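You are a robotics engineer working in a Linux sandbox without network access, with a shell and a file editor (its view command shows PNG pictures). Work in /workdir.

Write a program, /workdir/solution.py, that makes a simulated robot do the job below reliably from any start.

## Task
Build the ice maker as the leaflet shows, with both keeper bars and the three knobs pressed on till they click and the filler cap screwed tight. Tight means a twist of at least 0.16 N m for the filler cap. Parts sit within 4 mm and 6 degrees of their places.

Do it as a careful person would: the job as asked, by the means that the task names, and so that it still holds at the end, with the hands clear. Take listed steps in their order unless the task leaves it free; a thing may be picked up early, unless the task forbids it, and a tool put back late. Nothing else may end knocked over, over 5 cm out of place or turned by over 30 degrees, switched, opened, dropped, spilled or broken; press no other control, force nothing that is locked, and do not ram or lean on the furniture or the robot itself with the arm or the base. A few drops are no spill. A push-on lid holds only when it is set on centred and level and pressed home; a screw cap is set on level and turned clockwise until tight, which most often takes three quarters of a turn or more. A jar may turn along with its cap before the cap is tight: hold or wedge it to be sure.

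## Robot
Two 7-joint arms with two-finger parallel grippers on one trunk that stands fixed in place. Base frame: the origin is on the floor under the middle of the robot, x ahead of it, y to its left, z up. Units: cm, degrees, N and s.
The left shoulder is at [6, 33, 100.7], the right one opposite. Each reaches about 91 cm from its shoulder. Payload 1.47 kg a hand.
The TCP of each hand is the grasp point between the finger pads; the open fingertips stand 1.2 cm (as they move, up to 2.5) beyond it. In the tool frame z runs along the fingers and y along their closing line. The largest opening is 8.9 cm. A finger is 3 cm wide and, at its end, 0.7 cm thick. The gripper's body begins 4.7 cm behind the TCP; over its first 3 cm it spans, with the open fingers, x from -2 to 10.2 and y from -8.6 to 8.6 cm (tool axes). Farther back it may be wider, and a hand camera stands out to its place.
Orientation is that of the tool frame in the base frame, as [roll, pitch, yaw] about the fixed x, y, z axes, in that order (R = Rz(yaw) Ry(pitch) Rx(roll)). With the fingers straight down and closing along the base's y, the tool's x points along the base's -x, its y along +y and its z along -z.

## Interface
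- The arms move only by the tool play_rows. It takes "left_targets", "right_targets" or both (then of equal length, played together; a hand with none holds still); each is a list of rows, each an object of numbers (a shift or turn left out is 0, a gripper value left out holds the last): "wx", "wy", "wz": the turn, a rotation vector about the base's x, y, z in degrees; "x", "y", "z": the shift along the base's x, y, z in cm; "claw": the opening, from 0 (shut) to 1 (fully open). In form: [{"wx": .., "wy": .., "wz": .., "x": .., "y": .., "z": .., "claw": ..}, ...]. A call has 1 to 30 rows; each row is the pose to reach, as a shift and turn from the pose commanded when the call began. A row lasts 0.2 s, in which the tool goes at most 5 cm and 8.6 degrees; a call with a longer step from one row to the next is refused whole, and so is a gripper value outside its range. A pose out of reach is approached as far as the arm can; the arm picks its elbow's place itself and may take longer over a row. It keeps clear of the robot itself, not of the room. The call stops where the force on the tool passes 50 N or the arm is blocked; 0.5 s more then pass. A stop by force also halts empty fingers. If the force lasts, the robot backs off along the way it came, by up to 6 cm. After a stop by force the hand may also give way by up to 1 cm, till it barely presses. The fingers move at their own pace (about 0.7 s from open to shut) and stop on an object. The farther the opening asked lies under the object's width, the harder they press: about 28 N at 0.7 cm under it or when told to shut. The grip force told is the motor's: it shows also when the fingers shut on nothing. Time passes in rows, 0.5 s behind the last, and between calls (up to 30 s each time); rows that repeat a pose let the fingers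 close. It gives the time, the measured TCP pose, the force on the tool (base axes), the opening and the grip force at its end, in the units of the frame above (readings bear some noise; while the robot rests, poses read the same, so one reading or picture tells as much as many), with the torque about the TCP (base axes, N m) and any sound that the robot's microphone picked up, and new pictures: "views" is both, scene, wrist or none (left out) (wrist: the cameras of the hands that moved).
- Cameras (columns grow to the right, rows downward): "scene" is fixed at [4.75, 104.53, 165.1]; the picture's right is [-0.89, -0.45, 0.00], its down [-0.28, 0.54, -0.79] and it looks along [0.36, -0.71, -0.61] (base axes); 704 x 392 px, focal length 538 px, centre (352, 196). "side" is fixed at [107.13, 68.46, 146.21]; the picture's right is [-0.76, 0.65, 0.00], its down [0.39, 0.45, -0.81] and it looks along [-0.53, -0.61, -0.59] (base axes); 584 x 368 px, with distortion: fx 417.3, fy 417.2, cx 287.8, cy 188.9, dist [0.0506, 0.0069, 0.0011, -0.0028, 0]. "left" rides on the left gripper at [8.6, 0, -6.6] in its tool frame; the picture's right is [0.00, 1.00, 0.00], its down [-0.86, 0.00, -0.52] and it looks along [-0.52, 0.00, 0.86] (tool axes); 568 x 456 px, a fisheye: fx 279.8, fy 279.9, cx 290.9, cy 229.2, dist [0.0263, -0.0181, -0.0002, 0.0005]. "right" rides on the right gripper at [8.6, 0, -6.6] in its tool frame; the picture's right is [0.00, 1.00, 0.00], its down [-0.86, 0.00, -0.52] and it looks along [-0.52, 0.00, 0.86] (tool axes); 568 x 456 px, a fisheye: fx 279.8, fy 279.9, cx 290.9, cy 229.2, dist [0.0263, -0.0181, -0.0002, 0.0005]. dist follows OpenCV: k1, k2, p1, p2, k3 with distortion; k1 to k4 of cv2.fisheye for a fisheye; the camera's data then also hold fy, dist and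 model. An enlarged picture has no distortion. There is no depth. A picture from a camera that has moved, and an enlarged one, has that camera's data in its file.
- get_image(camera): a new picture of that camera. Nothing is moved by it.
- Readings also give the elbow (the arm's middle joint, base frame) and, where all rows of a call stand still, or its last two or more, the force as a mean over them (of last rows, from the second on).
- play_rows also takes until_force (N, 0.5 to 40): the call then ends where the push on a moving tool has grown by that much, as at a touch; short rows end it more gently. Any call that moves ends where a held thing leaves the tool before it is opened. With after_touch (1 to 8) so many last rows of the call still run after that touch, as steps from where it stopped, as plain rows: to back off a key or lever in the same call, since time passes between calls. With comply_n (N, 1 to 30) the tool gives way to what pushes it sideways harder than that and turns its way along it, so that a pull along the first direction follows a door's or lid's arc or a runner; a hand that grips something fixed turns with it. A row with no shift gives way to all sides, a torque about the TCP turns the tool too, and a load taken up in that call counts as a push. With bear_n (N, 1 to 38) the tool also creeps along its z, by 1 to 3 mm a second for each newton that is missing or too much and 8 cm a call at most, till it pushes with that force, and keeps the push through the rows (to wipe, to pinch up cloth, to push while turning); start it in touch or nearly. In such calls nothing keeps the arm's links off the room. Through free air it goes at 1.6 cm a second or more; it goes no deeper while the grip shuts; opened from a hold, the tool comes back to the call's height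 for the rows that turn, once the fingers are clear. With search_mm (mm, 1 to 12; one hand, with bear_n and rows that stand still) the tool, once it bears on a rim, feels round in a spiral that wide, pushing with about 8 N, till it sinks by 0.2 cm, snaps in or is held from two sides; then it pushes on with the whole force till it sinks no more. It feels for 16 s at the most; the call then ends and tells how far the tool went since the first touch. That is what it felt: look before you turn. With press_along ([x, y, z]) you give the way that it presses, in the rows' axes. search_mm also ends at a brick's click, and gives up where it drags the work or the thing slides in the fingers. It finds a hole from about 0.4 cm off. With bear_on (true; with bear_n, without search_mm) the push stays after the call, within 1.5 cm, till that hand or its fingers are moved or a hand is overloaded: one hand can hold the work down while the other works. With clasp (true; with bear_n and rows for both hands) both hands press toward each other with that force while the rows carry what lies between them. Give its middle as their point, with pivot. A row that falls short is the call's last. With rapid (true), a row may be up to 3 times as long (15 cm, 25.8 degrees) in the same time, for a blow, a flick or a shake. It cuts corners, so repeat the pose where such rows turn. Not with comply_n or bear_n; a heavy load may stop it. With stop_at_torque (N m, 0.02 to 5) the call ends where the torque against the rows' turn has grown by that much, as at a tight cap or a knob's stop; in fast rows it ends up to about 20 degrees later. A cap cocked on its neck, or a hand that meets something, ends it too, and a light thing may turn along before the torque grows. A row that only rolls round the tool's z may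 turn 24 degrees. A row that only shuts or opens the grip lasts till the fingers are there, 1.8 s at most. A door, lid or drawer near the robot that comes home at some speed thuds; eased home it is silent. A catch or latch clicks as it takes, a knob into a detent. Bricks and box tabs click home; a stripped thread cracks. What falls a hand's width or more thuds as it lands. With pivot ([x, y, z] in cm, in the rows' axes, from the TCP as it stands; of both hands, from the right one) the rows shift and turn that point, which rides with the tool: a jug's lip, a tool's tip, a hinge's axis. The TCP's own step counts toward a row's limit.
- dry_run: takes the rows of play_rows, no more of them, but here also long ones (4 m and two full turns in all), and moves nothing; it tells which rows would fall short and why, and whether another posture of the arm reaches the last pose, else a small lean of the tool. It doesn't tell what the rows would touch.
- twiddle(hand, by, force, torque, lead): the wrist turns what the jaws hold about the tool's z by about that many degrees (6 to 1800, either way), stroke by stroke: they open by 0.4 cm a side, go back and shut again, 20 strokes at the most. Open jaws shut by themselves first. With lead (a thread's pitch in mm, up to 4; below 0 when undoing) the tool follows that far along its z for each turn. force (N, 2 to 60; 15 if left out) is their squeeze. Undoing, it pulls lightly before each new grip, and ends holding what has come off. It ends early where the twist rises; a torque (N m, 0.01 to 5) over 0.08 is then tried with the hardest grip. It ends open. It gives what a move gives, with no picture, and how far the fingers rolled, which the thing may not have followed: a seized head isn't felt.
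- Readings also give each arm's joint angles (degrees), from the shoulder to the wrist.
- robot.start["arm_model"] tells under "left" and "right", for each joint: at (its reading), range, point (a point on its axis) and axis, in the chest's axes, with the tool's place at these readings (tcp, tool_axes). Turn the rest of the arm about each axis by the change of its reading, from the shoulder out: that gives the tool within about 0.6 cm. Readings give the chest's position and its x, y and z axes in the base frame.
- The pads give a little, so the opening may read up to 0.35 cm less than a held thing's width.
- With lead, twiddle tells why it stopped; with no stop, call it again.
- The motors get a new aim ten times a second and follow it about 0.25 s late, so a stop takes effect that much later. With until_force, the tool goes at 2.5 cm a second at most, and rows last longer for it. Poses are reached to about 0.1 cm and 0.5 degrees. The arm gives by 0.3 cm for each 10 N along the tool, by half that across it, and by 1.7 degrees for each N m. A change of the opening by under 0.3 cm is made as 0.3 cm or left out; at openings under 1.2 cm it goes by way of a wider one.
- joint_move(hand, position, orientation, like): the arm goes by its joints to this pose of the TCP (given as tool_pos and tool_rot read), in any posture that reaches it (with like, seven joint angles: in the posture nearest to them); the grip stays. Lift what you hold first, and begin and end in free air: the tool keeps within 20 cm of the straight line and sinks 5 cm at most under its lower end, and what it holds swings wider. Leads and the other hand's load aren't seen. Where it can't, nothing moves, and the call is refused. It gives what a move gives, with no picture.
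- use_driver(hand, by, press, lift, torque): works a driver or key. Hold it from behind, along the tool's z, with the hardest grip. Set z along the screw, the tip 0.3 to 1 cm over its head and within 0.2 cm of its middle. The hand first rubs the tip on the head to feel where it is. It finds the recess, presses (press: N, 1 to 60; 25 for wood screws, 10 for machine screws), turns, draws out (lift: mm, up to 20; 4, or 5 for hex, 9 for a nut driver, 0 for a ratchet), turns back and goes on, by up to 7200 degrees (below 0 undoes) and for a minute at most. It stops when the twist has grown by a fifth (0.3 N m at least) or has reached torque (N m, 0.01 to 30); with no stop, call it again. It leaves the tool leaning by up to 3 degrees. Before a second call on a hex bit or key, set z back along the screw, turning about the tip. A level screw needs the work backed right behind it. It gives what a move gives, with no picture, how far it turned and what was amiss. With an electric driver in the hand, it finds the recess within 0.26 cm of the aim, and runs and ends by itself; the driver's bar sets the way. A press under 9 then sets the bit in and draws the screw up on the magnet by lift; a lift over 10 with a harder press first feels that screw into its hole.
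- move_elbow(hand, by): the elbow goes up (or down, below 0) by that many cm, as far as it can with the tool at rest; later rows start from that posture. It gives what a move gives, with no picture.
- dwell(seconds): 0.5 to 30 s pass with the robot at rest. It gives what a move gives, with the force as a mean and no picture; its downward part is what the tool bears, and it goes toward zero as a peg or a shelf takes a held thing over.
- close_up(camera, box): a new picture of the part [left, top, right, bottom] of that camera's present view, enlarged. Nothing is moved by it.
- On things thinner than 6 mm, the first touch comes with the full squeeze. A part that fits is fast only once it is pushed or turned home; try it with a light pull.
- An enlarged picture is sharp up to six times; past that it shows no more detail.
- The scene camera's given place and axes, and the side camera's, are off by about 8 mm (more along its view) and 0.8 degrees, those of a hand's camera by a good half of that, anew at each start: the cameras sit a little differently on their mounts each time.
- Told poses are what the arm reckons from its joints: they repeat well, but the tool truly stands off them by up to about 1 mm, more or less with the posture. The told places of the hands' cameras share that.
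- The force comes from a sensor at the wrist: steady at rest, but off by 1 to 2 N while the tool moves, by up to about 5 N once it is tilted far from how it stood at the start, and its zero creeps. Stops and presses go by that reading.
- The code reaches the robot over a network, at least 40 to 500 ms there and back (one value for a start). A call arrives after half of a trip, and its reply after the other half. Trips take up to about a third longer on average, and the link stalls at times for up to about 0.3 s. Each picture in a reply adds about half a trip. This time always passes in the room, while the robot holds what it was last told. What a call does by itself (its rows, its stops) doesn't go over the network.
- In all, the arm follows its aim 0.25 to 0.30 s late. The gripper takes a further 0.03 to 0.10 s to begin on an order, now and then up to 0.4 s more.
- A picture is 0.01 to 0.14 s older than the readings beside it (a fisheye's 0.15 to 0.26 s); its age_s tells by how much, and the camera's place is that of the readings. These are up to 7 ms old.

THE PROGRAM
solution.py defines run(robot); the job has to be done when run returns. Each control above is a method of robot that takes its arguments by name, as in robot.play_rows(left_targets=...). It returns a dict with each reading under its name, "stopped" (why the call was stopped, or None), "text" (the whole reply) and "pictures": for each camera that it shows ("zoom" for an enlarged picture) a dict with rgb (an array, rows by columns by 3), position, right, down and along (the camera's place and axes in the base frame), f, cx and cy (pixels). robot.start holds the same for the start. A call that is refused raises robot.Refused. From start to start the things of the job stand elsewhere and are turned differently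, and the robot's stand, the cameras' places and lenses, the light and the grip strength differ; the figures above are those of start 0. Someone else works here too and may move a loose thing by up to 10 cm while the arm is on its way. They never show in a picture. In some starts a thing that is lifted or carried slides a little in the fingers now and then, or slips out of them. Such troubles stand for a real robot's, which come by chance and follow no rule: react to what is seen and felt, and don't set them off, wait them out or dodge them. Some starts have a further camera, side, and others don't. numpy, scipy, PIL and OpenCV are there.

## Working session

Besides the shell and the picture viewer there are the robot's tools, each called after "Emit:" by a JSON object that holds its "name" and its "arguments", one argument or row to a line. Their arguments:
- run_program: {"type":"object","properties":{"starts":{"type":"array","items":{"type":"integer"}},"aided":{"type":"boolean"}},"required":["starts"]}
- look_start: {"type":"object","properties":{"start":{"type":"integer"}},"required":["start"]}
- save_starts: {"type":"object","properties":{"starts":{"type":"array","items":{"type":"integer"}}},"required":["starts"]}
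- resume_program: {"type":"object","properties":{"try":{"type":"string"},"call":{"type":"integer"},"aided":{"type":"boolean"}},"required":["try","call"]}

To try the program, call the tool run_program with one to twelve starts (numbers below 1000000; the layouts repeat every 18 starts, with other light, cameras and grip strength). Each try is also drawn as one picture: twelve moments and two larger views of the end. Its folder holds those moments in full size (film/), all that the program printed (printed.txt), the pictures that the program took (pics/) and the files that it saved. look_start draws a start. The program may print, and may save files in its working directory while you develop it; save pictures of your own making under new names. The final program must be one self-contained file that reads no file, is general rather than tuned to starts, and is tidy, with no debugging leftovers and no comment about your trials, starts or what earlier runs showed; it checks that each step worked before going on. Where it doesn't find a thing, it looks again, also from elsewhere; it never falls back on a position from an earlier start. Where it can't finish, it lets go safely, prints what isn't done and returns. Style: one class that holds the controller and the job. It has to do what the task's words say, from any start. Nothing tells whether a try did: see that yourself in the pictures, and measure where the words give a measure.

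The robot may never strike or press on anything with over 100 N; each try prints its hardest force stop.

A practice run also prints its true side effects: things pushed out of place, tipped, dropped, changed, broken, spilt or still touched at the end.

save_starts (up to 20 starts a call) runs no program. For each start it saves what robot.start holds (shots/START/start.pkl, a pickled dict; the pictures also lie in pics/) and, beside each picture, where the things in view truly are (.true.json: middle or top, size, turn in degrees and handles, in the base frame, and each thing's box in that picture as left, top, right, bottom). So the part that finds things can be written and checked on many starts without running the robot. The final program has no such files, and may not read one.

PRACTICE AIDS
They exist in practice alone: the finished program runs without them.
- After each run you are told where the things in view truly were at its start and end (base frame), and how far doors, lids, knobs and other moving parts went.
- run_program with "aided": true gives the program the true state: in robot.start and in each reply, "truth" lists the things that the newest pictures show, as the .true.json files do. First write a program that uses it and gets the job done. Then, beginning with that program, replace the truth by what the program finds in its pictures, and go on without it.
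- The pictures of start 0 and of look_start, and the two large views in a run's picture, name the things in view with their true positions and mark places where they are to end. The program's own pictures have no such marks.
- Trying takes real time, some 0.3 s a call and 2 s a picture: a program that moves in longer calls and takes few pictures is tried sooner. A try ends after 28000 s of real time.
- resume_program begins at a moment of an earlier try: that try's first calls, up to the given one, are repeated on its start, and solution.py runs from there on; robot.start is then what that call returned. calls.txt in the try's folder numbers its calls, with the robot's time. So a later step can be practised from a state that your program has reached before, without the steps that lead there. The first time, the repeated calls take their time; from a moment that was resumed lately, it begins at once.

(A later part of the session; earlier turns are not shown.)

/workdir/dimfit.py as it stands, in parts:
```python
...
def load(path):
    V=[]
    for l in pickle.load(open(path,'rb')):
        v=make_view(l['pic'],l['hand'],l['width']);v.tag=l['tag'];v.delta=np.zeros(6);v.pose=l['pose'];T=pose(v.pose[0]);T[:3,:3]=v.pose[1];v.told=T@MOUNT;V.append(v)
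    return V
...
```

```bash
cd /workdir && ls && wc -l *.py
```

```text
ba.py
ctl.py
dimfit.py
e1.py
e2.py
e3.py
e4.py
e5.py
eng.py
f1.py
f2.py
f3.py
fit1.pkl
geo.py
kin.py
lib0.py
lib1.py
mk.sh
models.py
pics
runs
sheet.py
shots
show_truth.py
solution.py
start0
v
   41 ba.py
   88 ctl.py
   56 dimfit.py
    7 e1.py
   28 e2.py
   26 e3.py
   21 e4.py
   43 e5.py
   82 eng.py
   21 f1.py
   21 f2.py
   24 f3.py
   24 geo.py
   15 kin.py
   38 lib0.py
   73 lib1.py
   52 models.py
   16 sheet.py
   12 show_truth.py
  266 solution.py
  954 total
```

```bash
cd /workdir && cat eng.py models.py
```

```text
import numpy as np, cv2
from types import SimpleNamespace as Record
from scipy.spatial.transform import Rotation
X,Y,Z=np.eye(3)
def vec(*v): return np.array(v,float)
def unit(v): return v/np.maximum(np.linalg.norm(v,axis=-1,keepdims=True),1e-9)
def pose(p=(0,0,0),w=(0,0,0)):
    m=np.eye(4); m[:3,:3]=Rotation.from_rotvec(np.array(w,float),degrees=True).as_matrix(); m[:3,3]=p; return m
def rotvec(m): return Rotation.from_matrix(m[:3,:3]).as_rotvec(degrees=True)
def apply(m,p): return np.asarray(p,float)@m[:3,:3].T+m[:3,3]
inv=np.linalg.inv
PITCH=.25
def line(a,b,bulge=0.0,pitch=None):
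    a,b=vec(*a),vec(*b); n=max(1,int(np.linalg.norm(b-a)/(pitch or PITCH)+.37))
    p=a+(b-a)*((np.arange(n)+.5)/n)[:,None]
    return np.c_[p,np.tile(unit(b-a),(n,1)),np.full(n,bulge)]
def rod(a,b,r,pitch=None): return np.r_[line(a,b,r,pitch),line(a,b,-r,pitch)]
def ring(c,r,axis=Z,n=24,fillet=0):
    u=unit(np.cross(axis,X if abs(axis[0])<.5 else Y)); v=np.cross(axis,u)
    a=(np.arange(n)+.5)*2*np.pi/n; cs,sn=np.cos(a)[:,None],np.sin(a)[:,None]
    p=vec(*c)+r*(cs*u+sn*v);t=cs*v-sn*u
    return np.r_[tuple(np.c_[p,t,np.full(n,f)] for f in ([fillet,-fillet] if fillet else [0]))]
def rect(hx,hy,z,corner=0,fillet=0,pitch=None):
    f=(lambda a,b:rod(a,b,fillet,pitch)) if fillet else (lambda a,b:line(a,b,0,pitch))
    return np.r_[tuple(e for s in (-1,1) for e in (f((corner-hx,s*hy,z),(hx-corner,s*hy,z)),f((s*hx,corner-hy,z),(s*hx,hy-corner,z))))]
def box(x0,x1,y0,y1,z0,z1):
    lo=np.minimum((x0,y0,z0),(x1,y1,z1));hi=np.maximum((x0,y0,z0),(x1,y1,z1))
    return np.c_[np.r_[np.eye(3),-np.eye(3)],np.r_[hi,-lo]]
def drum(a,b,r):
    a,b=vec(*a),vec(*b);ax=unit(b-a);n=ring((0,0,0),1,ax,16)[:,:3]
    return np.r_[np.c_[n,n@a+r*.98],[np.r_[ax,ax@b]],[np.r_[-ax,-ax@a]]]
def shape(edges,solids): return Record(edges=np.concatenate(edges),solids=solids)
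def hidden(points,eye,solids,grow=-.04):
    out=np.zeros(len(points),bool)
    for s in solids:
        room=s[:,3]+grow-points@s[:,:3].T; rate=(eye-points)@s[:,:3].T
        t=room/np.where(abs(rate)<1e-9,1e-9,rate)
        out|=np.where(rate<0,t,0).max(1).clip(0)<np.where(rate>=0,t,1).min(1).clip(None,1)
    return out
MOUNT=np.eye(4);MOUNT[:3,:3]=np.array([[0,1,0],[-np.cos(np.radians(31.1)),0,-np.sin(np.radians(31.1))],[-np.sin(np.radians(31.1)),0,np.cos(np.radians(31.1))]]).T;MOUNT[:3,3]=8.6,0,-6.6
def make_view(pic,hand,width):
    m=np.eye(4);u,_,v=np.linalg.svd(np.array([pic['right'],pic['down'],pic['along']]).T);m[:3,:3]=u@v;m[:3,3]=pic['position']
    return Record(hand=hand,told=m,cam=m.copy(),f=pic['f'],c=vec(pic['cx'],pic['cy']),dist=pic.get('dist') if pic.get('model')=='fisheye' else None,rgb=pic['rgb'],img=cv2.GaussianBlur(pic['rgb'].astype(np.float32),(0,0),.7),width=width)
def project(view,P):
    d=(P-view.cam[:3,3])@view.cam[:3,:3]
    if view.dist is None: return view.c+view.f*d[...,:2]/np.maximum(d[...,2:],1e-3)
    r=np.linalg.norm(d[...,:2],axis=-1,keepdims=True)+1e-9;th=np.arctan2(r,d[...,2:])
    return view.c+view.f*d[...,:2]/r*th*np.polyval([*view.dist[::-1],1],th**2)
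def fingers(width):
    h=width/2;tip=2.6-1.3*(width/8.9)**2
    return [box(-1.7,1.7,s*(h-.1),s*(h+1.4),-3,tip) for s in (-1,1)]+[box(-2,2,s*(h-.1),s*(h+2.6),-5,tip-3) for s in (-1,1)]
def surface(edges,m,eye):
    P=apply(m,edges[:,:3]);T=edges[:,3:6]@m[:3,:3].T;r=edges[:,6:]
    to=eye-P;to=to-T*(to*T).sum(1,keepdims=True);d=np.linalg.norm(to,axis=1,keepdims=True)+1e-9;k=np.clip(r/d,-.9,.9)
    return P+r*(np.cross(T,to/d)*np.sqrt(1-k*k)+to/d*k),T
def visible(view,sh,m,others=()):
    eye=view.cam[:3,3];P,T=surface(sh.edges,m,eye);uv=project(view,P);h,w=view.rgb.shape[:2]
    ok=(uv>4).all(1)&(uv<(w-5,h-5)).all(1)&(abs((unit(P-eye)*T).sum(1))<.93)
    for solids,at,grow in [(sh.solids,m,-.04),(fingers(view.width),view.told@inv(MOUNT),.25)]+[(o.solids,om,.03) for o,om in others]:
        i=np.flatnonzero(ok);back=inv(at);ok[i]=~hidden(apply(back,P[i]),apply(back,eye),solids,grow)
    return np.flatnonzero(ok)
def match(view,P,T,reach):
    uv=project(view,P);t=unit(project(view,P+.01*T)-uv);n=t[:,::-1]*(-1,1)
    off=np.arange(-reach-1,reach+1.01,.5);prof=0
    for k in (-1.5,0,1.5):
        g=(uv[:,None]+k*t[:,None]+off[None,:,None]*n[:,None]).astype(np.float32)
        prof=prof+cv2.remap(view.img,g[...,0],g[...,1],cv2.INTER_LINEAR,borderMode=cv2.BORDER_REPLICATE)/3
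    g=np.linalg.norm(prof[:,2:]-prof[:,:-2],axis=2);off=off[1:-1]
    rel=g/(np.linalg.norm(prof[:,1:-1],axis=2)+60)
    peak=(g[:,1:-1]>g[:,:-2])&(g[:,1:-1]>=g[:,2:])
    w=np.clip(rel[:,1:-1]/.012-.5,0,None);w=w/(w+2)*peak
    k=(w*np.exp(-.5*(off[1:-1]/(.6*reach))**2)).argmax(1);i=np.arange(len(P))
    a,b,c=g[i,k],g[i,k+1],g[i,k+2]
    return uv,n,off[k+1]+.25*np.clip((a-c)/np.minimum(a-2*b+c,-1e-6),-1,1),w[i,k]
def overlay(view,items,scale=1,reach=None):
    im=cv2.resize(view.rgb,None,fx=scale,fy=scale,interpolation=cv2.INTER_CUBIC)
    for sh,m in items:
        i=visible(view,sh,m);P,T=surface(sh.edges[i],m,view.cam[:3,3])
        if not len(i): continue
        uv,n,d,w=match(view,P,T,reach or 3)
        for p,dd,ww in zip((uv+.5)*scale-.5,d,w): cv2.circle(im,(int(p[0]*16),int(p[1]*16)),12,(0,255,0) if abs(dd)<.8 and ww>.15 else (255,0,0),-1,cv2.LINE_8,4)
    return im
from eng import *
def frame(hx=10.6,wall=.4,hy=7.,top=12.,rail=1.4,rtop=9.2,rlow=5.4,pitch=6.6,slot=.43,mouth=.63,bed=8.0,peg=3.3,pr=.3,ptop=10.,ch=.2,floor=.4):
    E=[];S=[box(-hx,hx,-hy+.8,hy,0,floor),box(-hx,hx,hy-wall,hy,0,rtop-1.3)];ix=hx-wall;iy=hy-rail
    for s in (-1,1):
        S.append(box(s*ix,s*hx,-hy,hy,0,top))
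        E+=[line((s*hx,-hy+ch,top),(s*hx,hy-ch,top)),line((s*ix,-hy+ch,top),(s*ix,hy-ch,top)),line((s*hx,-hy,0),(s*hx,hy,0)),line((-hx,s*hy,0),(hx,s*hy,0))]
        for t in (-1,1):
            E+=[line((s*hx,t*hy,.2),(s*hx,t*hy,top-.3)),line((s*ix,t*hy,rtop+.3),(s*ix,t*hy,top-.3))]
            E+=[rod((t*peg,s*(hy-rail/2),rtop+.1),(t*peg,s*(hy-rail/2),ptop-.15),pr,.15)]
            S.append(drum((t*peg,s*(hy-rail/2),rtop),(t*peg,s*(hy-rail/2),ptop),pr))
        S.append(box(-hx,hx,s*iy,s*hy,rlow,bed))
        E.append(line((-ix,s*iy,rlow),(ix,s*iy,rlow)))
        for a,b,da,db in ((-ix,-pitch,0,1),(-pitch,0,1,1),(0,pitch,1,1),(pitch,ix,1,0)):
            S.append(box(a+da*slot,b-db*slot,s*iy,s*hy,bed,rtop-.2));S.append(box(a+da*mouth,b-db*mouth,s*iy,s*hy,bed,rtop))
            E+=[line((a+da*mouth+.1,s*y,rtop),(b-db*mouth-.1,s*y,rtop)) for y in (iy,hy)]
        for x in (-pitch,0,pitch):
            for t in (-1,1):
                E+=[line((x+t*mouth,s*(iy+.1),rtop),(x+t*mouth,s*(hy-.1),rtop))]
                E+=[line((x+t*slot,s*y,bed+.1),(x+t*slot,s*y,rtop-.3)) for y in (iy,hy)]
            E+=[line((x-slot+.1,s*y,bed),(x+slot-.1,s*y,bed)) for y in (iy,hy)]
    E.append(line((-ix,-hy,rlow),(ix,-hy,rlow)))
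    return shape(E,S)
def tray(hx=2.8,hy=5.3,rim=2.1,wall=.2,bx=2.5,by=4.95,axis=1.7,r=.4,long=9.15,short=6.95,fin=2.5,fw=.2,top=3.5,div=2.63,dw=.15,dz=1.9,sz=2.1,cr=.6,cy=5.5):
    E=[rect(hx-wall/2,hy-wall/2,rim-wall/2,.6,wall/2),rect(bx-.1,by-.1,.1,.6,.1),
       rod((0,-long+.15,axis),(0,-cy-.15,axis),r),rod((0,short-.1,axis),(0,cy+.15,axis),r),ring((0,-long,axis),r-.03,Y,10),ring((0,short,axis),r-.03,Y,10),
       rod((0,-fin+.2,top-fw),(0,fin-.2,top-fw),fw)]
    for s in (-1,1):
        E+=[rod((0,s*(fin-fw),sz+.2),(0,s*(fin-fw),top-.3),fw),rod((0,s*(fin+.2),sz-fw),(0,s*(hy-.5),sz-fw),fw)]
        E+=[rod((s*.45,y,dz-dw),(s*(hx-.6),y,dz-dw),dw) for y in (-div,0,div)]
    S=[box(-bx,bx,-by,by,0,1),box(-hx+.17,hx-.17,-hy+.17,hy-.17,1,dz-.3),box(-fw,fw,-fin,fin,0,top-.1),box(-fw,fw,-hy,hy,0,sz-.1),drum((0,-long,axis),(0,-hy,axis),r),drum((0,short,axis),(0,hy,axis),r)]
    return shape(E,S)
def bar(hx=10.,hy=.7,top=1.2,hole=3.3,r=.33):
    E=[rect(hx,hy,top,.1),rect(hx,hy,0,.1)]+[ring((s*hole,0,top),r,Z,12) for s in (-1,1)]+[line((s*hx,t*hy,.1),(s*hx,t*hy,top-.1)) for s in (-1,1) for t in (-1,1)]
    return shape(E,[box(-hx,hx,-hy,hy,0,top)])
def knob(r=1.35,h=1.1,bore=.6,f=.2,g=.1):
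    E=[rod((0,-h+.3,0),(0,h-.2,0),r,.15),ring((0,-h+f,0),r,Y,36),ring((0,-h,0),r-f,Y,36),ring((0,h,0),r-g,Y,36),ring((0,h,0),bore,Y,14)]
    return shape(E,[drum((0,-h+f,0),(0,h-g,0),r),drum((0,-h,0),(0,h,0),r-f)])
def cap(r=2.5,top=3.1,f=.25,g=.1):
    E=[rod((0,0,.3),(0,0,top-.4),r),ring((0,0,top-f),r-f,Z,48,f),ring((0,0,g),r-g,Z,48,g)]
    return shape(E,[drum((0,0,.03),(0,0,top-.12),r),drum((0,0,0),(0,0,top),r-.2)])
def strainer(r=2.,fz=1.75,fl=.15,ri=1.35,rb=1.45,rs=.5,top=3.):
    E=[ring((0,0,fz),r,Z,40),ring((0,0,fz-fl),r,Z,40),ring((0,0,fz),ri,Z,30),ring((0,0,0),rb,Z,30),rod((0,0,fz-.5),(0,0,top-.2),rs),ring((0,0,top),rs-.05,Z,14)]
    return shape(E,[drum((0,0,fz-fl),(0,0,fz),r),drum((0,0,0),(0,0,fz),rb),drum((0,0,fz),(0,0,top),rs)])
def cover(hx=11.,hy=7.4,deck=2.1,f=.3,ro=2.05,ri=1.65,top=4.1):
    E=[rect(hx-f,hy-f,deck-f,.6,f),rect(hx,hy,0,.7),ring((0,0,top),ro,Z,40),ring((0,0,top),ri,Z,36),rod((0,0,deck+.2),(0,0,top-.2),ro)]
    return shape(E,[box(-hx,hx,-hy,hy,0,deck-.1),box(-hx+.2,hx-.2,-hy+.2,hy-.2,0,deck),drum((0,0,deck),(0,0,top),ro)])
def drawer(hx=10.,hy=6.6,top=4.4,wall=.25,bx=9.9,by=6.5,kx=2.5,ky=8.,k0=1.4,k1=3.1,f=.15):
    E=[rect(hx-wall/2,hy-wall/2,top-wall/2,.7,wall/2),rect(bx,by,0,.7)]
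    for z in (k0+f,k1-f):
        E+=[rod((-kx+.3,-ky+f,z),(kx-.3,-ky+f,z),f)]+[rod((s*(kx-f),-ky+.3,z),(s*(kx-f),-hy-.1,z),f) for s in (-1,1)]
    E+=[rod((s*(kx-f),-ky+f,k0+.3),(s*(kx-f),-ky+f,k1-.3),f) for s in (-1,1)]
    return shape(E,[box(-kx,kx,-ky+.08,-hy,k0+.08,k1-.08),box(-kx+.08,kx-.08,-ky,-hy,k0+.08,k1-.08),box(-kx+.08,kx-.08,-ky+.08,-hy,k0,k1)])
```

```bash
cd /workdir && cat ctl.py mk.sh e5.py
```

```text
DOWN=np.diag([-1.,1,-1,1])
def upright(p,az,lean=0,roll=0): return pose(p,Z*az)@pose(w=Y*lean)@pose(w=X*roll)@DOWN
def moved(m,d): m=m.copy();m[:3,3]+=d;return m
def between(a,b,f):
    m=pose(w=rotvec(b@inv(a))*f)@a;m[:3,3]=a[:3,3]+(b[:3,3]-a[:3,3])*f;return m
SWIVEL={'left':15.,'right':28.}
SEED={'left':[-50,15,50,110,-10,70,0],'right':[-100,-28,110,110,28,65,0]}
class Ctl:
    def __init__(s,robot):
        s.robot=robot;s.state=robot.start;s.mount={h:MOUNT.copy() for h in ('left','right')};s.log=[]
        s.model=robot.start.get('arm_model') or pickle.loads(ARM)
        s.lens={h:Record(f=279.8,c=vec(290.9,229.2),dist=vec(0.0263,-0.0181,-0.0002,0.0005)) for h in s.mount}
    def tool(s,h):
        m=pose(s.state[h+'_tool_pos']);m[:3,:3]=Rotation.from_euler('xyz',s.state[h+'_tool_rot'],degrees=True).as_matrix();return m
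    def chain(s,h,q):
        a=s.model[h];m=pose(s.state['chest position']);P=[];A=[]
        for at,p,ax,qq in zip(a['at'],a['point'],a['axis'],q):
            P.append(apply(m,p));A.append(m[:3,:3]@ax);m=m@pose(p,unit(vec(*ax))*(qq-at))@pose(-vec(*p))
        t=pose(a['tcp']);u,_,v=np.linalg.svd(np.array(a['tool_axes']).T);t[:3,:3]=u@v
        return np.array(P),np.array(A),m@t
    def swivel(s,P):
        u=unit(P[4]-P[0]);up=unit(Z-u*u[2]);e=P[3]-P[0]
        return np.degrees(np.arctan2(e@np.cross(up,u),e@up))
    def ik(s,h,goal,q=None,sw=None):
        sw=SWIVEL[h] if sw is None else sw
        q=vec(*(SEED[h] if q is None else q))
        for _ in range(80):
            P,A,m=s.chain(h,q);w=rotvec(goal@inv(m))
            spin=w@A[6]
            if abs(spin)>20: q[6]+=spin;continue
            J=np.r_[np.cross(A,m[:3,3]-P).T,30*A.T];e=np.r_[goal[:3,3]-m[:3,3],30*np.radians(w)]
            s0=s.swivel(P);g=np.zeros(7)
            for j in range(4):
                Q=P.copy();Q[j+1:]+=1e-4*np.cross(A[j],P[j+1:]-P[j]);g[j]=np.radians(s.swivel(Q)-s0)/1e-4
            J=np.r_[J,[10*g]];e=np.r_[e,10*np.radians(sw-s0)]
            if abs(e).max()<.03: q[6]=(q[6]+180)%360-180;return q
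            d=np.degrees(np.linalg.solve(J.T@J+.5*np.eye(7),J.T@e));q+=d*min(1,15/abs(d).max())
        return None
    def say(s,h,tag=''):
        L=s.state
        print(tag,h,L[h+'_tool_pos'],L[h+'_tool_rot'],'F',L[h+'_contact_force'],'T',L[h+'_torque'],'w',L[h+'_gripper_width'],L[h+'_grasp_force'],'t',L['t'],[l for l in L['text'].split('\n') if not l.startswith(('left_','right_','chest','t:')) and 'joints allow' not in l] or '')
    def swing(s,h,goal,sw=None):
        q=s.ik(h,goal,sw=sw)
        s.state=s.robot.joint_move(hand=h,position=goal[:3,3].tolist(),orientation=Rotation.from_matrix(goal[:3,:3]).as_euler('xyz',degrees=True).tolist(),like=q.tolist())
        s.say(h,'swing %s %s'%(q.round(),s.state[h+'_joint angles']))
    def slide(s,h,goal=None,step=3.,turn=7.,hold=1,claw=None,tag='slide',**kw):
        now=s.tool(h);goal=now if goal is None else goal
        n=int(max(1,np.ceil(np.linalg.norm(goal[:3,3]-now[:3,3])/step),np.ceil(np.linalg.norm(rotvec(goal@inv(now)))/turn)));n=min(n,30-hold)
        rows=[]
        for f in [*(np.arange(1,n+1)/n)]+[1]*hold:
            m=between(now,goal,f);r=dict(zip(('x','y','z','wx','wy','wz'),map(float,[*(m[:3,3]-now[:3,3]),*rotvec(m@inv(now))])))
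            if claw is not None: r['claw']=float(claw/8.9)
            rows.append(r)
        s.state=s.robot.play_rows(**{h+'_targets':rows},**kw);s.say(h,tag);return s.state
    def shift(s,h,d,**kw): return s.slide(h,moved(s.tool(h),d),**kw)
    def settle(s,h,goal,**kw):
        s.slide(h,goal,**kw)
        for _ in range(3):
            t=s.tool(h)
            if np.linalg.norm(t[:3,3]-goal[:3,3])<.04 and np.linalg.norm(rotvec(goal@inv(t)))<.2: break
            s.slide(h,goal,tag='settle')
    def grip(s,h,w):
        s.state=s.robot.play_rows(**{h+'_targets':[{'claw':float(np.clip(w/8.9,0,1))}]});s.say(h,'grip')
    def look(s,h,centre,radius,tag=''):
        L=s.lens[h];L.cam=s.tool(h)@s.mount[h];uv=project(L,vec(*centre));half=max(48,280*np.arctan(radius/np.linalg.norm(L.cam[:3,3]-centre)))
        lo=np.clip(uv-half,0,(568-96,456-96));hi=np.clip(uv+half,96,(568,456))
        r=s.robot.close_up(camera=h,box=[int(x) for x in (*lo,*hi)]);pic=r['pictures']['zoom']
        v=make_view(pic,h,s.state[h+'_gripper_width']);v.told=s.tool(h)@MOUNT;v.cam=s.tool(h)@s.mount[h]
        s.log.append(dict(tag=tag,hand=h,pic=pic,pose=(s.tool(h)[:3,3],s.tool(h)[:3,:3]),width=v.width,truth=r.get('truth')));return v
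    def save(s): pickle.dump(s.log,open('log.pkl','wb'))
    def refine(s,views,sh,m,sig=(1,1,.05,.2,.2,5),reaches=(12,8,5,3,2),others=(),tag=''):
        m0=m.copy();m=m.copy()
        for reach in reaches:
            H=np.diag(1/vec(*sig)**2);b=-H@np.r_[m[:3,3]-m0[:3,3],rotvec(m@inv(m0))];good=[]
            for v in views:
                eye=v.cam[:3,3];i=visible(v,sh,m,others);P,T=surface(sh.edges[i],m,eye);uv,nn,d,w=match(v,P,T,reach)
                G=np.stack([((project(v,P+1e-4*e)-uv)*nn).sum(1)/1e-4 for e in np.eye(3)],1);good+=list((abs(d)<1.2)&(w>.1))
                w=w/(1+(d/(.2*reach+.2))**2);J=np.c_[G,np.radians(np.cross(P-m[:3,3],G))];H+=J.T@(J*w[:,None]);b+=J.T@(w*d)
            x=np.linalg.solve(H,b);p=m[:3,3]+x[:3];m=pose(w=x[3:])@m;m[:3,3]=p
        print('FIT',tag,m[:3,3].round(3),rotvec(m).round(2),'moved',(m[:3,3]-m0[:3,3]).round(3),rotvec(m@inv(m0)).round(2),'good %.2f of %d'%(np.mean(good),len(good)))
        s.n=getattr(s,'n',0)+1;cv2.imwrite('fit%02d_%s.png'%(s.n,tag),overlay(views[0],[(sh,m)])[...,::-1])
        return m
FRAME=frame(mouth=.68);TRAY=tray(rim=2.18,wall=.15,by=4.9,axis=1.75,short=6.93,fw=.16,div=2.61,dw=.12,dz=2.06,sz=2.16);BAR=bar();KNOB=knob(r=1.37,bore=.61,g=.02)
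CAP=cap(top=3.03,f=.23,g=.01);STRAINER=strainer(r=1.96,fl=.19,rb=1.4);COVER=cover(deck=2.06,ro=2.09,ri=1.66,top=3.93);DRAWER=drawer(top=4.38,bx=9.93,kx=2.46,ky=7.96,f=.1)
def start1(robot):
    c=Ctl(robot)
    for h,m in {'left':vec(0.022,0.148,-0.414,0.045,0.345,-0.224),'right':vec(0.17,0.118,0.067,0.345,0.073,-0.244)}.items(): c.mount[h]=MOUNT@pose(m[:3],m[3:])
    return c
#!/bin/bash
cd /workdir
{ echo "import pickle"; python3 -c "
import pickle;print('ARM=',pickle.dumps(pickle.load(open('shots/1/start.pkl','rb'))['arm_model']))"; cat eng.py; tail -n +2 models.py; cat ctl.py $1; } > solution.py
def run(robot):
    c=start1(robot);h='left'
    c.swing('right',upright((40,-30,105),180))
    F=pose((51.204,10.74,74),Z*-25.02)
    G=upright((0,6.3,8.7),180)
    c.swing(h,moved(F@G,Z*10));c.grip(h,4.5)
    c.slide(h,F@G,until_force=8)
    c.grip(h,0)
    c.shift(h,Z*2,step=.5,hold=3)
    v=c.look(h,F[:3,3]+Z*8,13);c.refine([v],FRAME,moved(F,Z*2),sig=(1,1,1,5,5,5),reaches=(20,16,12,8,5,3,2),tag='heldframe')
    c.shift(h,Z*3,step=1,hold=3)
    F2=pose((51,9,74),Z*-90)
    c.slide(h,moved(F2@G,Z*5),turn=5,hold=2)
    v=c.look(h,F2[:3,3]+Z*13,13);c.refine([v],FRAME,moved(F2,Z*5),sig=(1,1,1,5,5,5),reaches=(20,16,12,8,5,3,2),tag='heldframe')
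    c.slide(h,moved(F2@G,Z*-.2),step=.3,until_force=5)
    c.grip(h,4.5);c.shift(h,Z*12)
    # drawer
    D=pose((40.588,43.54,74.8),Z*98.07);G=upright((0,-7.15,3.6),0)
    c.swing(h,moved(D@G,Z*15));c.grip(h,4)
    c.slide(h,moved(D@G,Z*3));c.slide(h,D@G,until_force=8);c.grip(h,0)
    c.shift(h,Z*4,step=1,hold=3)
    v=c.look(h,D[:3,3]+Z*6,14);D1=c.refine([v],DRAWER,moved(D,Z*4),sig=(1,1,1,5,5,5),tag='helddrawer')
    held=inv(c.tool(h))@D1
    c.shift(h,Z*10)
    c.swing(h,F2@pose((0,-15.2,15))@inv(held))
    v=c.look(h,F2[:3,3]+Z*6,15);F2=c.refine([v],FRAME,F2,reaches=(20,16,12,8,5,3,2),tag='frame')
    c.slide(h,F2@pose((0,-15.2,2))@inv(held))
    v=c.look(h,apply(F2,(0,-12,4)),18);D1=c.refine([v],DRAWER,c.tool(h)@held,sig=(1,1,1,5,5,5),tag='helddrawer');held=inv(c.tool(h))@D1
    F2=c.refine([v],FRAME,F2,tag='frame')
    c.settle(h,F2@pose((0,-14.4,.7))@inv(held))
    c.slide(h,F2@pose((0,-9,.7))@inv(held),step=.5,until_force=5)
    c.slide(h,F2@pose((0,-5.5,.7))@inv(held),step=.5,until_force=5)
    c.look(h,apply(F2,(0,-8,4)),18);robot.get_image(camera='side')
    c.slide(h,F2@pose((0,-5.5,.42))@inv(held),step=.2,until_force=3)
    c.grip(h,3);c.shift(h,Z*12);c.grip(h,8.9)
    P=lambda y:F2@upright((0,y-2.1,3.3),270,35)
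    c.swing(h,moved(P(-14.5),Z*12));c.slide(h,P(-14.5))
    c.look(h,apply(F2,(0,-8,4)),14)
    c.slide(h,P(-8),step=.5,until_force=6);c.slide(h,P(-6.3),step=.2,until_force=6,hold=3)
    v=c.look(h,apply(F2,(0,-3,4)),14);robot.get_image(camera='side')
    c.slide(h,P(-10));c.shift(h,Z*14)
    v=c.look(h,apply(F2,(0,-3,4)),14);F2=c.refine([v],FRAME,F2,tag='frame');c.refine([v],DRAWER,F2@pose((0,0,.4)),others=[(FRAME,F2)],tag='drawer')
    c.save()
```

View /workdir/v/a.png

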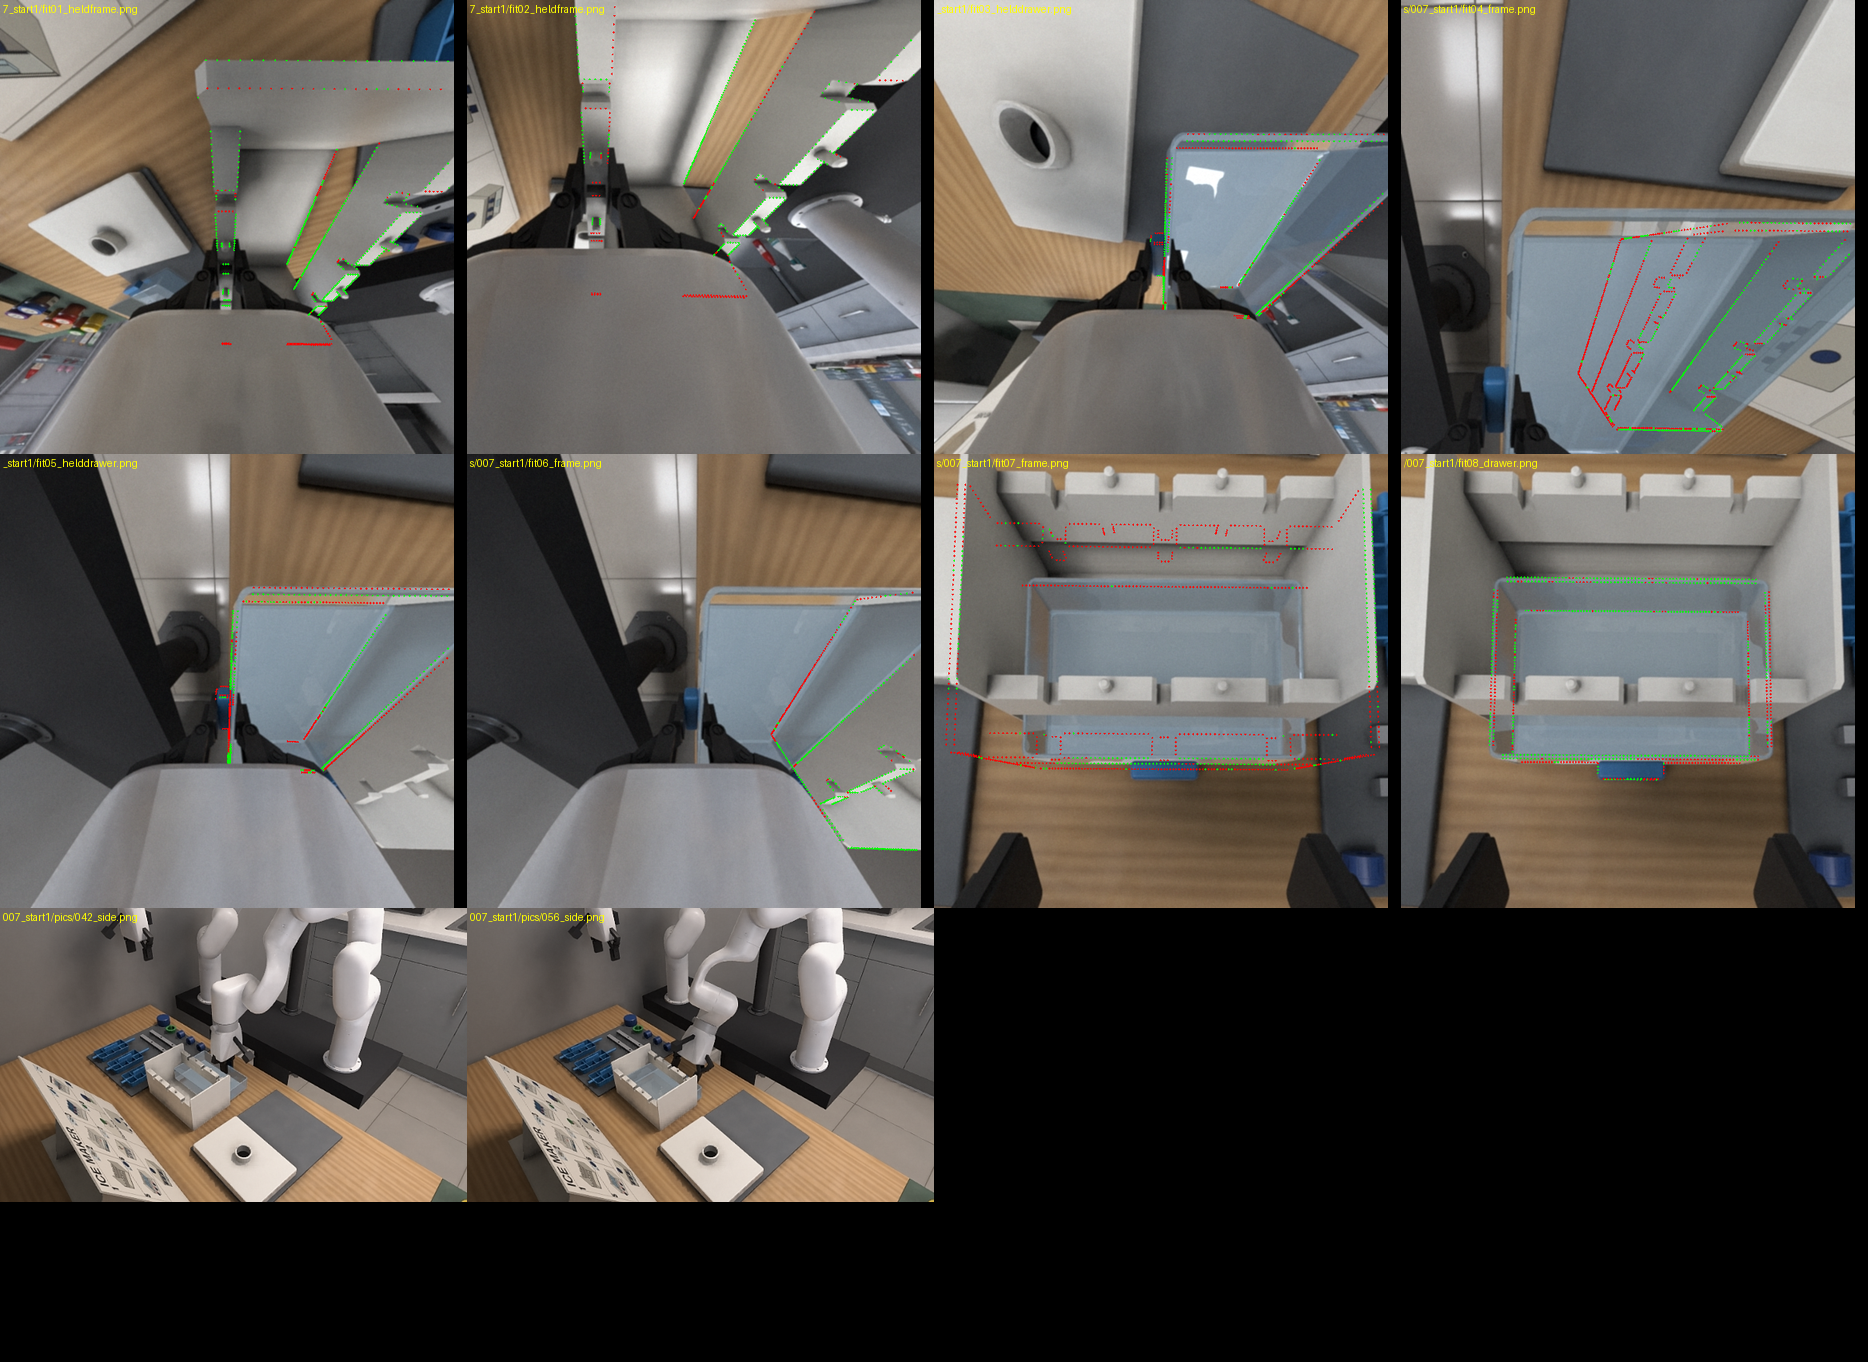

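```bash
cd /workdir && python3 -c "
import pickle
L=pickle.load(open('runs/007_start1/log.pkl','rb'))
for l in L:
    print(l['pose'][0].round(2),[ (t.get('name'),t.get('middle'),t.get('turn')) for t in (l['truth'] or []) if 'frame' in str(t.get('name')) or 'drawer' in str(t.get('name'))])
print(L[-1]['truth'][:3])
"; tail -25 runs/007_start1/printed.txt | cut -c1-230; ls runs/007_start1/pics runs/007_start1/film
```

```text
[53.87 16.46 84.68] [('ice maker frame', None, None), ('ice drawer', None, None)]
[57.34  8.95 87.64] [('ice maker frame', None, None), ('ice drawer', None, None)]
[47.69 44.52 82.43] [('ice maker frame', None, None), ('ice drawer', None, None)]
[28.86  9.14 92.8 ] [('ice maker frame', None, None), ('ice drawer', None, None)]
[28.79  9.39 79.71] [('ice maker frame', None, None), ('ice drawer', None, None)]
[38.72  9.18 78.41] [('ice maker frame', None, None), ('ice drawer', None, None)]
[34.5   9.23 77.22] [('ice maker frame', None, None), ('ice drawer', None, None)]
[42.73  9.   77.21] [('ice maker frame', None, None), ('ice drawer', None, None)]
[39.03  9.08 91.29] [('ice maker frame', None, None), ('ice drawer', None, None)]
[{'name': 'ice maker frame', 'centre': [54.5, 8.8, 80.0], 'size': [21.2, 14.0, 12.0], 'yaw': -91.0, 'tilt': 0, 'foot_top_z': [74.0, 86.0]}, {'name': 'ice drawer', 'centre': [50.5, 8.9, 76.7], 'size': [20.0, 14.6, 4.4], 'yaw': -91.0, 'tilt': 0, 'foot_top_z': [74.5, 78.9]}, {'name': 'ice tray', 'centre': [58.1, -9.2, 76.5], 'size': [5.6, 3.5, 16.1], 'yaw': -90.0, 'tilt': 90, 'foot_top_z': [74.8, 78.3]}]
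FIT helddrawer [40.697 43.669 78.798] [ 0.61  0.76 97.98] moved [ 0.109  0.129 -0.002] [-0.16  0.85 -0.09] good 0.73 of 526
slide left [47.68, 44.5, 92.44] [179.9, -0.4, -82.2] F [-0.2, 0.1, -1.3] T [-0.01, -0.1, 0.0] w 1.68 27.5 t 45.8 
swing [-104.   27.  152.  147.  -14.   59.  148.] [-100.6, 28.5, 148.8, 146.6, -15.8, 59.9, 149.3] left [28.86, 9.14, 92.8] [-179.1, 0.0, 89.8] F [0.1, 0.2, -1.2] T [-0.02, 0.09, 0.01] w 1.68 28.4 t 51.2 
FIT frame [50.996  9.074 74.016] [-1.00e-01 -7.00e-02 -9.03e+01] moved [-0.004  0.074  0.016] [-0.11  0.02 -0.31] good 0.54 of 945
slide left [28.79, 9.39, 79.71] [-179.2, -0.6, 89.7] F [-0.2, 0.0, -1.1] T [0.0, 0.06, 0.0] w 1.68 28.6 t 53.6 
FIT helddrawer [35.737  9.259 75.958] [  0.62  -0.24 -90.54] moved [-0.045 -0.009 -0.022] [-0.1  -0.48 -0.43] good 0.62 of 558
FIT frame [51.165  8.907 74.008] [  0.13  -0.39 -90.97] moved [ 0.169 -0.167 -0.008] [-0.06 -0.35 -0.67] good 0.79 of 380
slide left [29.78, 9.31, 78.43] [-178.9, 0.1, 89.2] F [0.0, 0.1, -1.1] T [-0.03, 0.07, 0.0] w 1.68 28.5 t 55.1 
settle left [29.82, 9.36, 78.42] [-179.2, -0.2, 89.2] F [-0.1, 0.0, -1.2] T [0.0, 0.05, -0.01] w 1.68 27.6 t 56.2 
settle left [29.83, 9.36, 78.42] [-179.2, -0.1, 89.2] F [-0.2, 0.0, -1.1] T [0.0, 0.05, 0.0] w 1.68 27.6 t 57.4 
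settle left [29.83, 9.36, 78.39] [-178.8, -0.6, 89.2] F [-0.1, 0.1, -1.1] T [-0.01, 0.06, 0.0] w 1.68 28.3 t 58.6 
slide left [35.28, 9.29, 78.38] [-179.1, -0.1, 89.1] F [0.0, 0.2, 0.1] T [0.09, -0.08, 0.0] w 1.68 27.8 t 61.7 
slide left [38.72, 9.18, 78.41] [-178.9, -0.1, 89.7] F [-0.7, 0.1, 0.7] T [0.16, -0.18, 0.05] w 1.68 27.8 t 64.1 
slide left [38.77, 9.18, 78.25] [-179.4, -0.2, 89.2] F [0.0, 0.0, 1.8] T [0.05, -0.34, 0.04] w 1.68 28.2 t 66.1 
grip left [38.72, 9.23, 78.18] [-178.7, -0.3, 89.2] F [-0.1, 0.2, 0.2] T [-0.03, -0.01, 0.01] w 3.04 0.1 t 67.2 
slide left [38.72, 9.25, 90.2] [-178.7, -0.3, 89.2] F [0.0, 0.1, 0.0] T [-0.02, 0.0, 0.0] w 3.04 0.2 t 68.9 
grip left [38.73, 9.25, 90.2] [-178.7, -0.3, 89.2] F [0.2, 0.1, 0.1] T [-0.02, 0.02, 0.0] w 8.88 0.1 t 70.2 
swing [-100.   27.  149.  160.  -71.   42.  103.] [-94.9, 28.9, 144.1, 159.2, -73.0, 44.3, 104.0] left [34.55, 9.19, 89.21] [179.8, -35.5, -0.9] F [0.1, 0.0, -0.2] T [-0.01, 0.03, -0.01] w 8.88 0.0 t 72.4 
slide left [34.5, 9.23, 77.22] [179.7, -35.2, -0.8] F [0.2, 0.0, 0.2] T [0.01, 0.05, -0.01] w 8.88 0.1 t 74.2 
slide left [41.1, 9.14, 77.27] [179.7, -35.2, -0.8] F [-0.1, 0.0, -0.1] T [-0.01, -0.01, -0.02] w 8.88 0.0 t 78.2 
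slide left [42.73, 9.0, 77.21] [-180.0, -35.6, -1.0] F [-0.1, 0.1, 0.1] T [-0.01, 0.01, -0.03] w 8.88 0.0 t 81.3 
slide left [39.08, 9.13, 77.26] [179.7, -35.1, -0.8] F [0.1, 0.0, 0.0] T [0.0, 0.03, -0.02] w 8.88 0.1 t 83.3 
slide left [39.03, 9.08, 91.29] [179.7, -35.0, -0.8] F [0.2, 0.1, -0.1] T [-0.01, 0.04, -0.03] w 8.88 0.0 t 85.2 
FIT frame [51.311  8.906 73.967] [  0.35  -0.57 -91.03] moved [ 0.146 -0.001 -0.041] [ 0.02 -0.26 -0.06] good 0.36 of 970
FIT drawer [51.325  8.928 74.455] [  0.53  -0.93 -91.04] moved [0.019 0.021 0.089] [-0.12 -0.34 -0.02] good 0.68 of 362
runs/007_start1/film:
00_0s.png
01_8s.png
02_20s.png
03_29s.png
04_35s.png
05_41s.png
06_56s.png
07_62s.png
08_67s.png
09_72s.png
10_83s.png
11_86s.png

runs/007_start1/pics:
000_left.json
000_left.png
000_right.json
000_right.png
000_scene.json
000_scene.png
000_side.json
000_side.png
009_zoom.json
009_zoom.png
013_zoom.json
013_zoom.png
026_zoom.json
026_zoom.png
030_zoom.json
030_zoom.png
032_zoom.json
032_zoom.png
041_zoom.json
041_zoom.png
042_side.json
042_side.png
051_zoom.json
051_zoom.png
055_zoom.json
055_zoom.png
056_side.json
056_side.png
060_zoom.json
060_zoom.png
```

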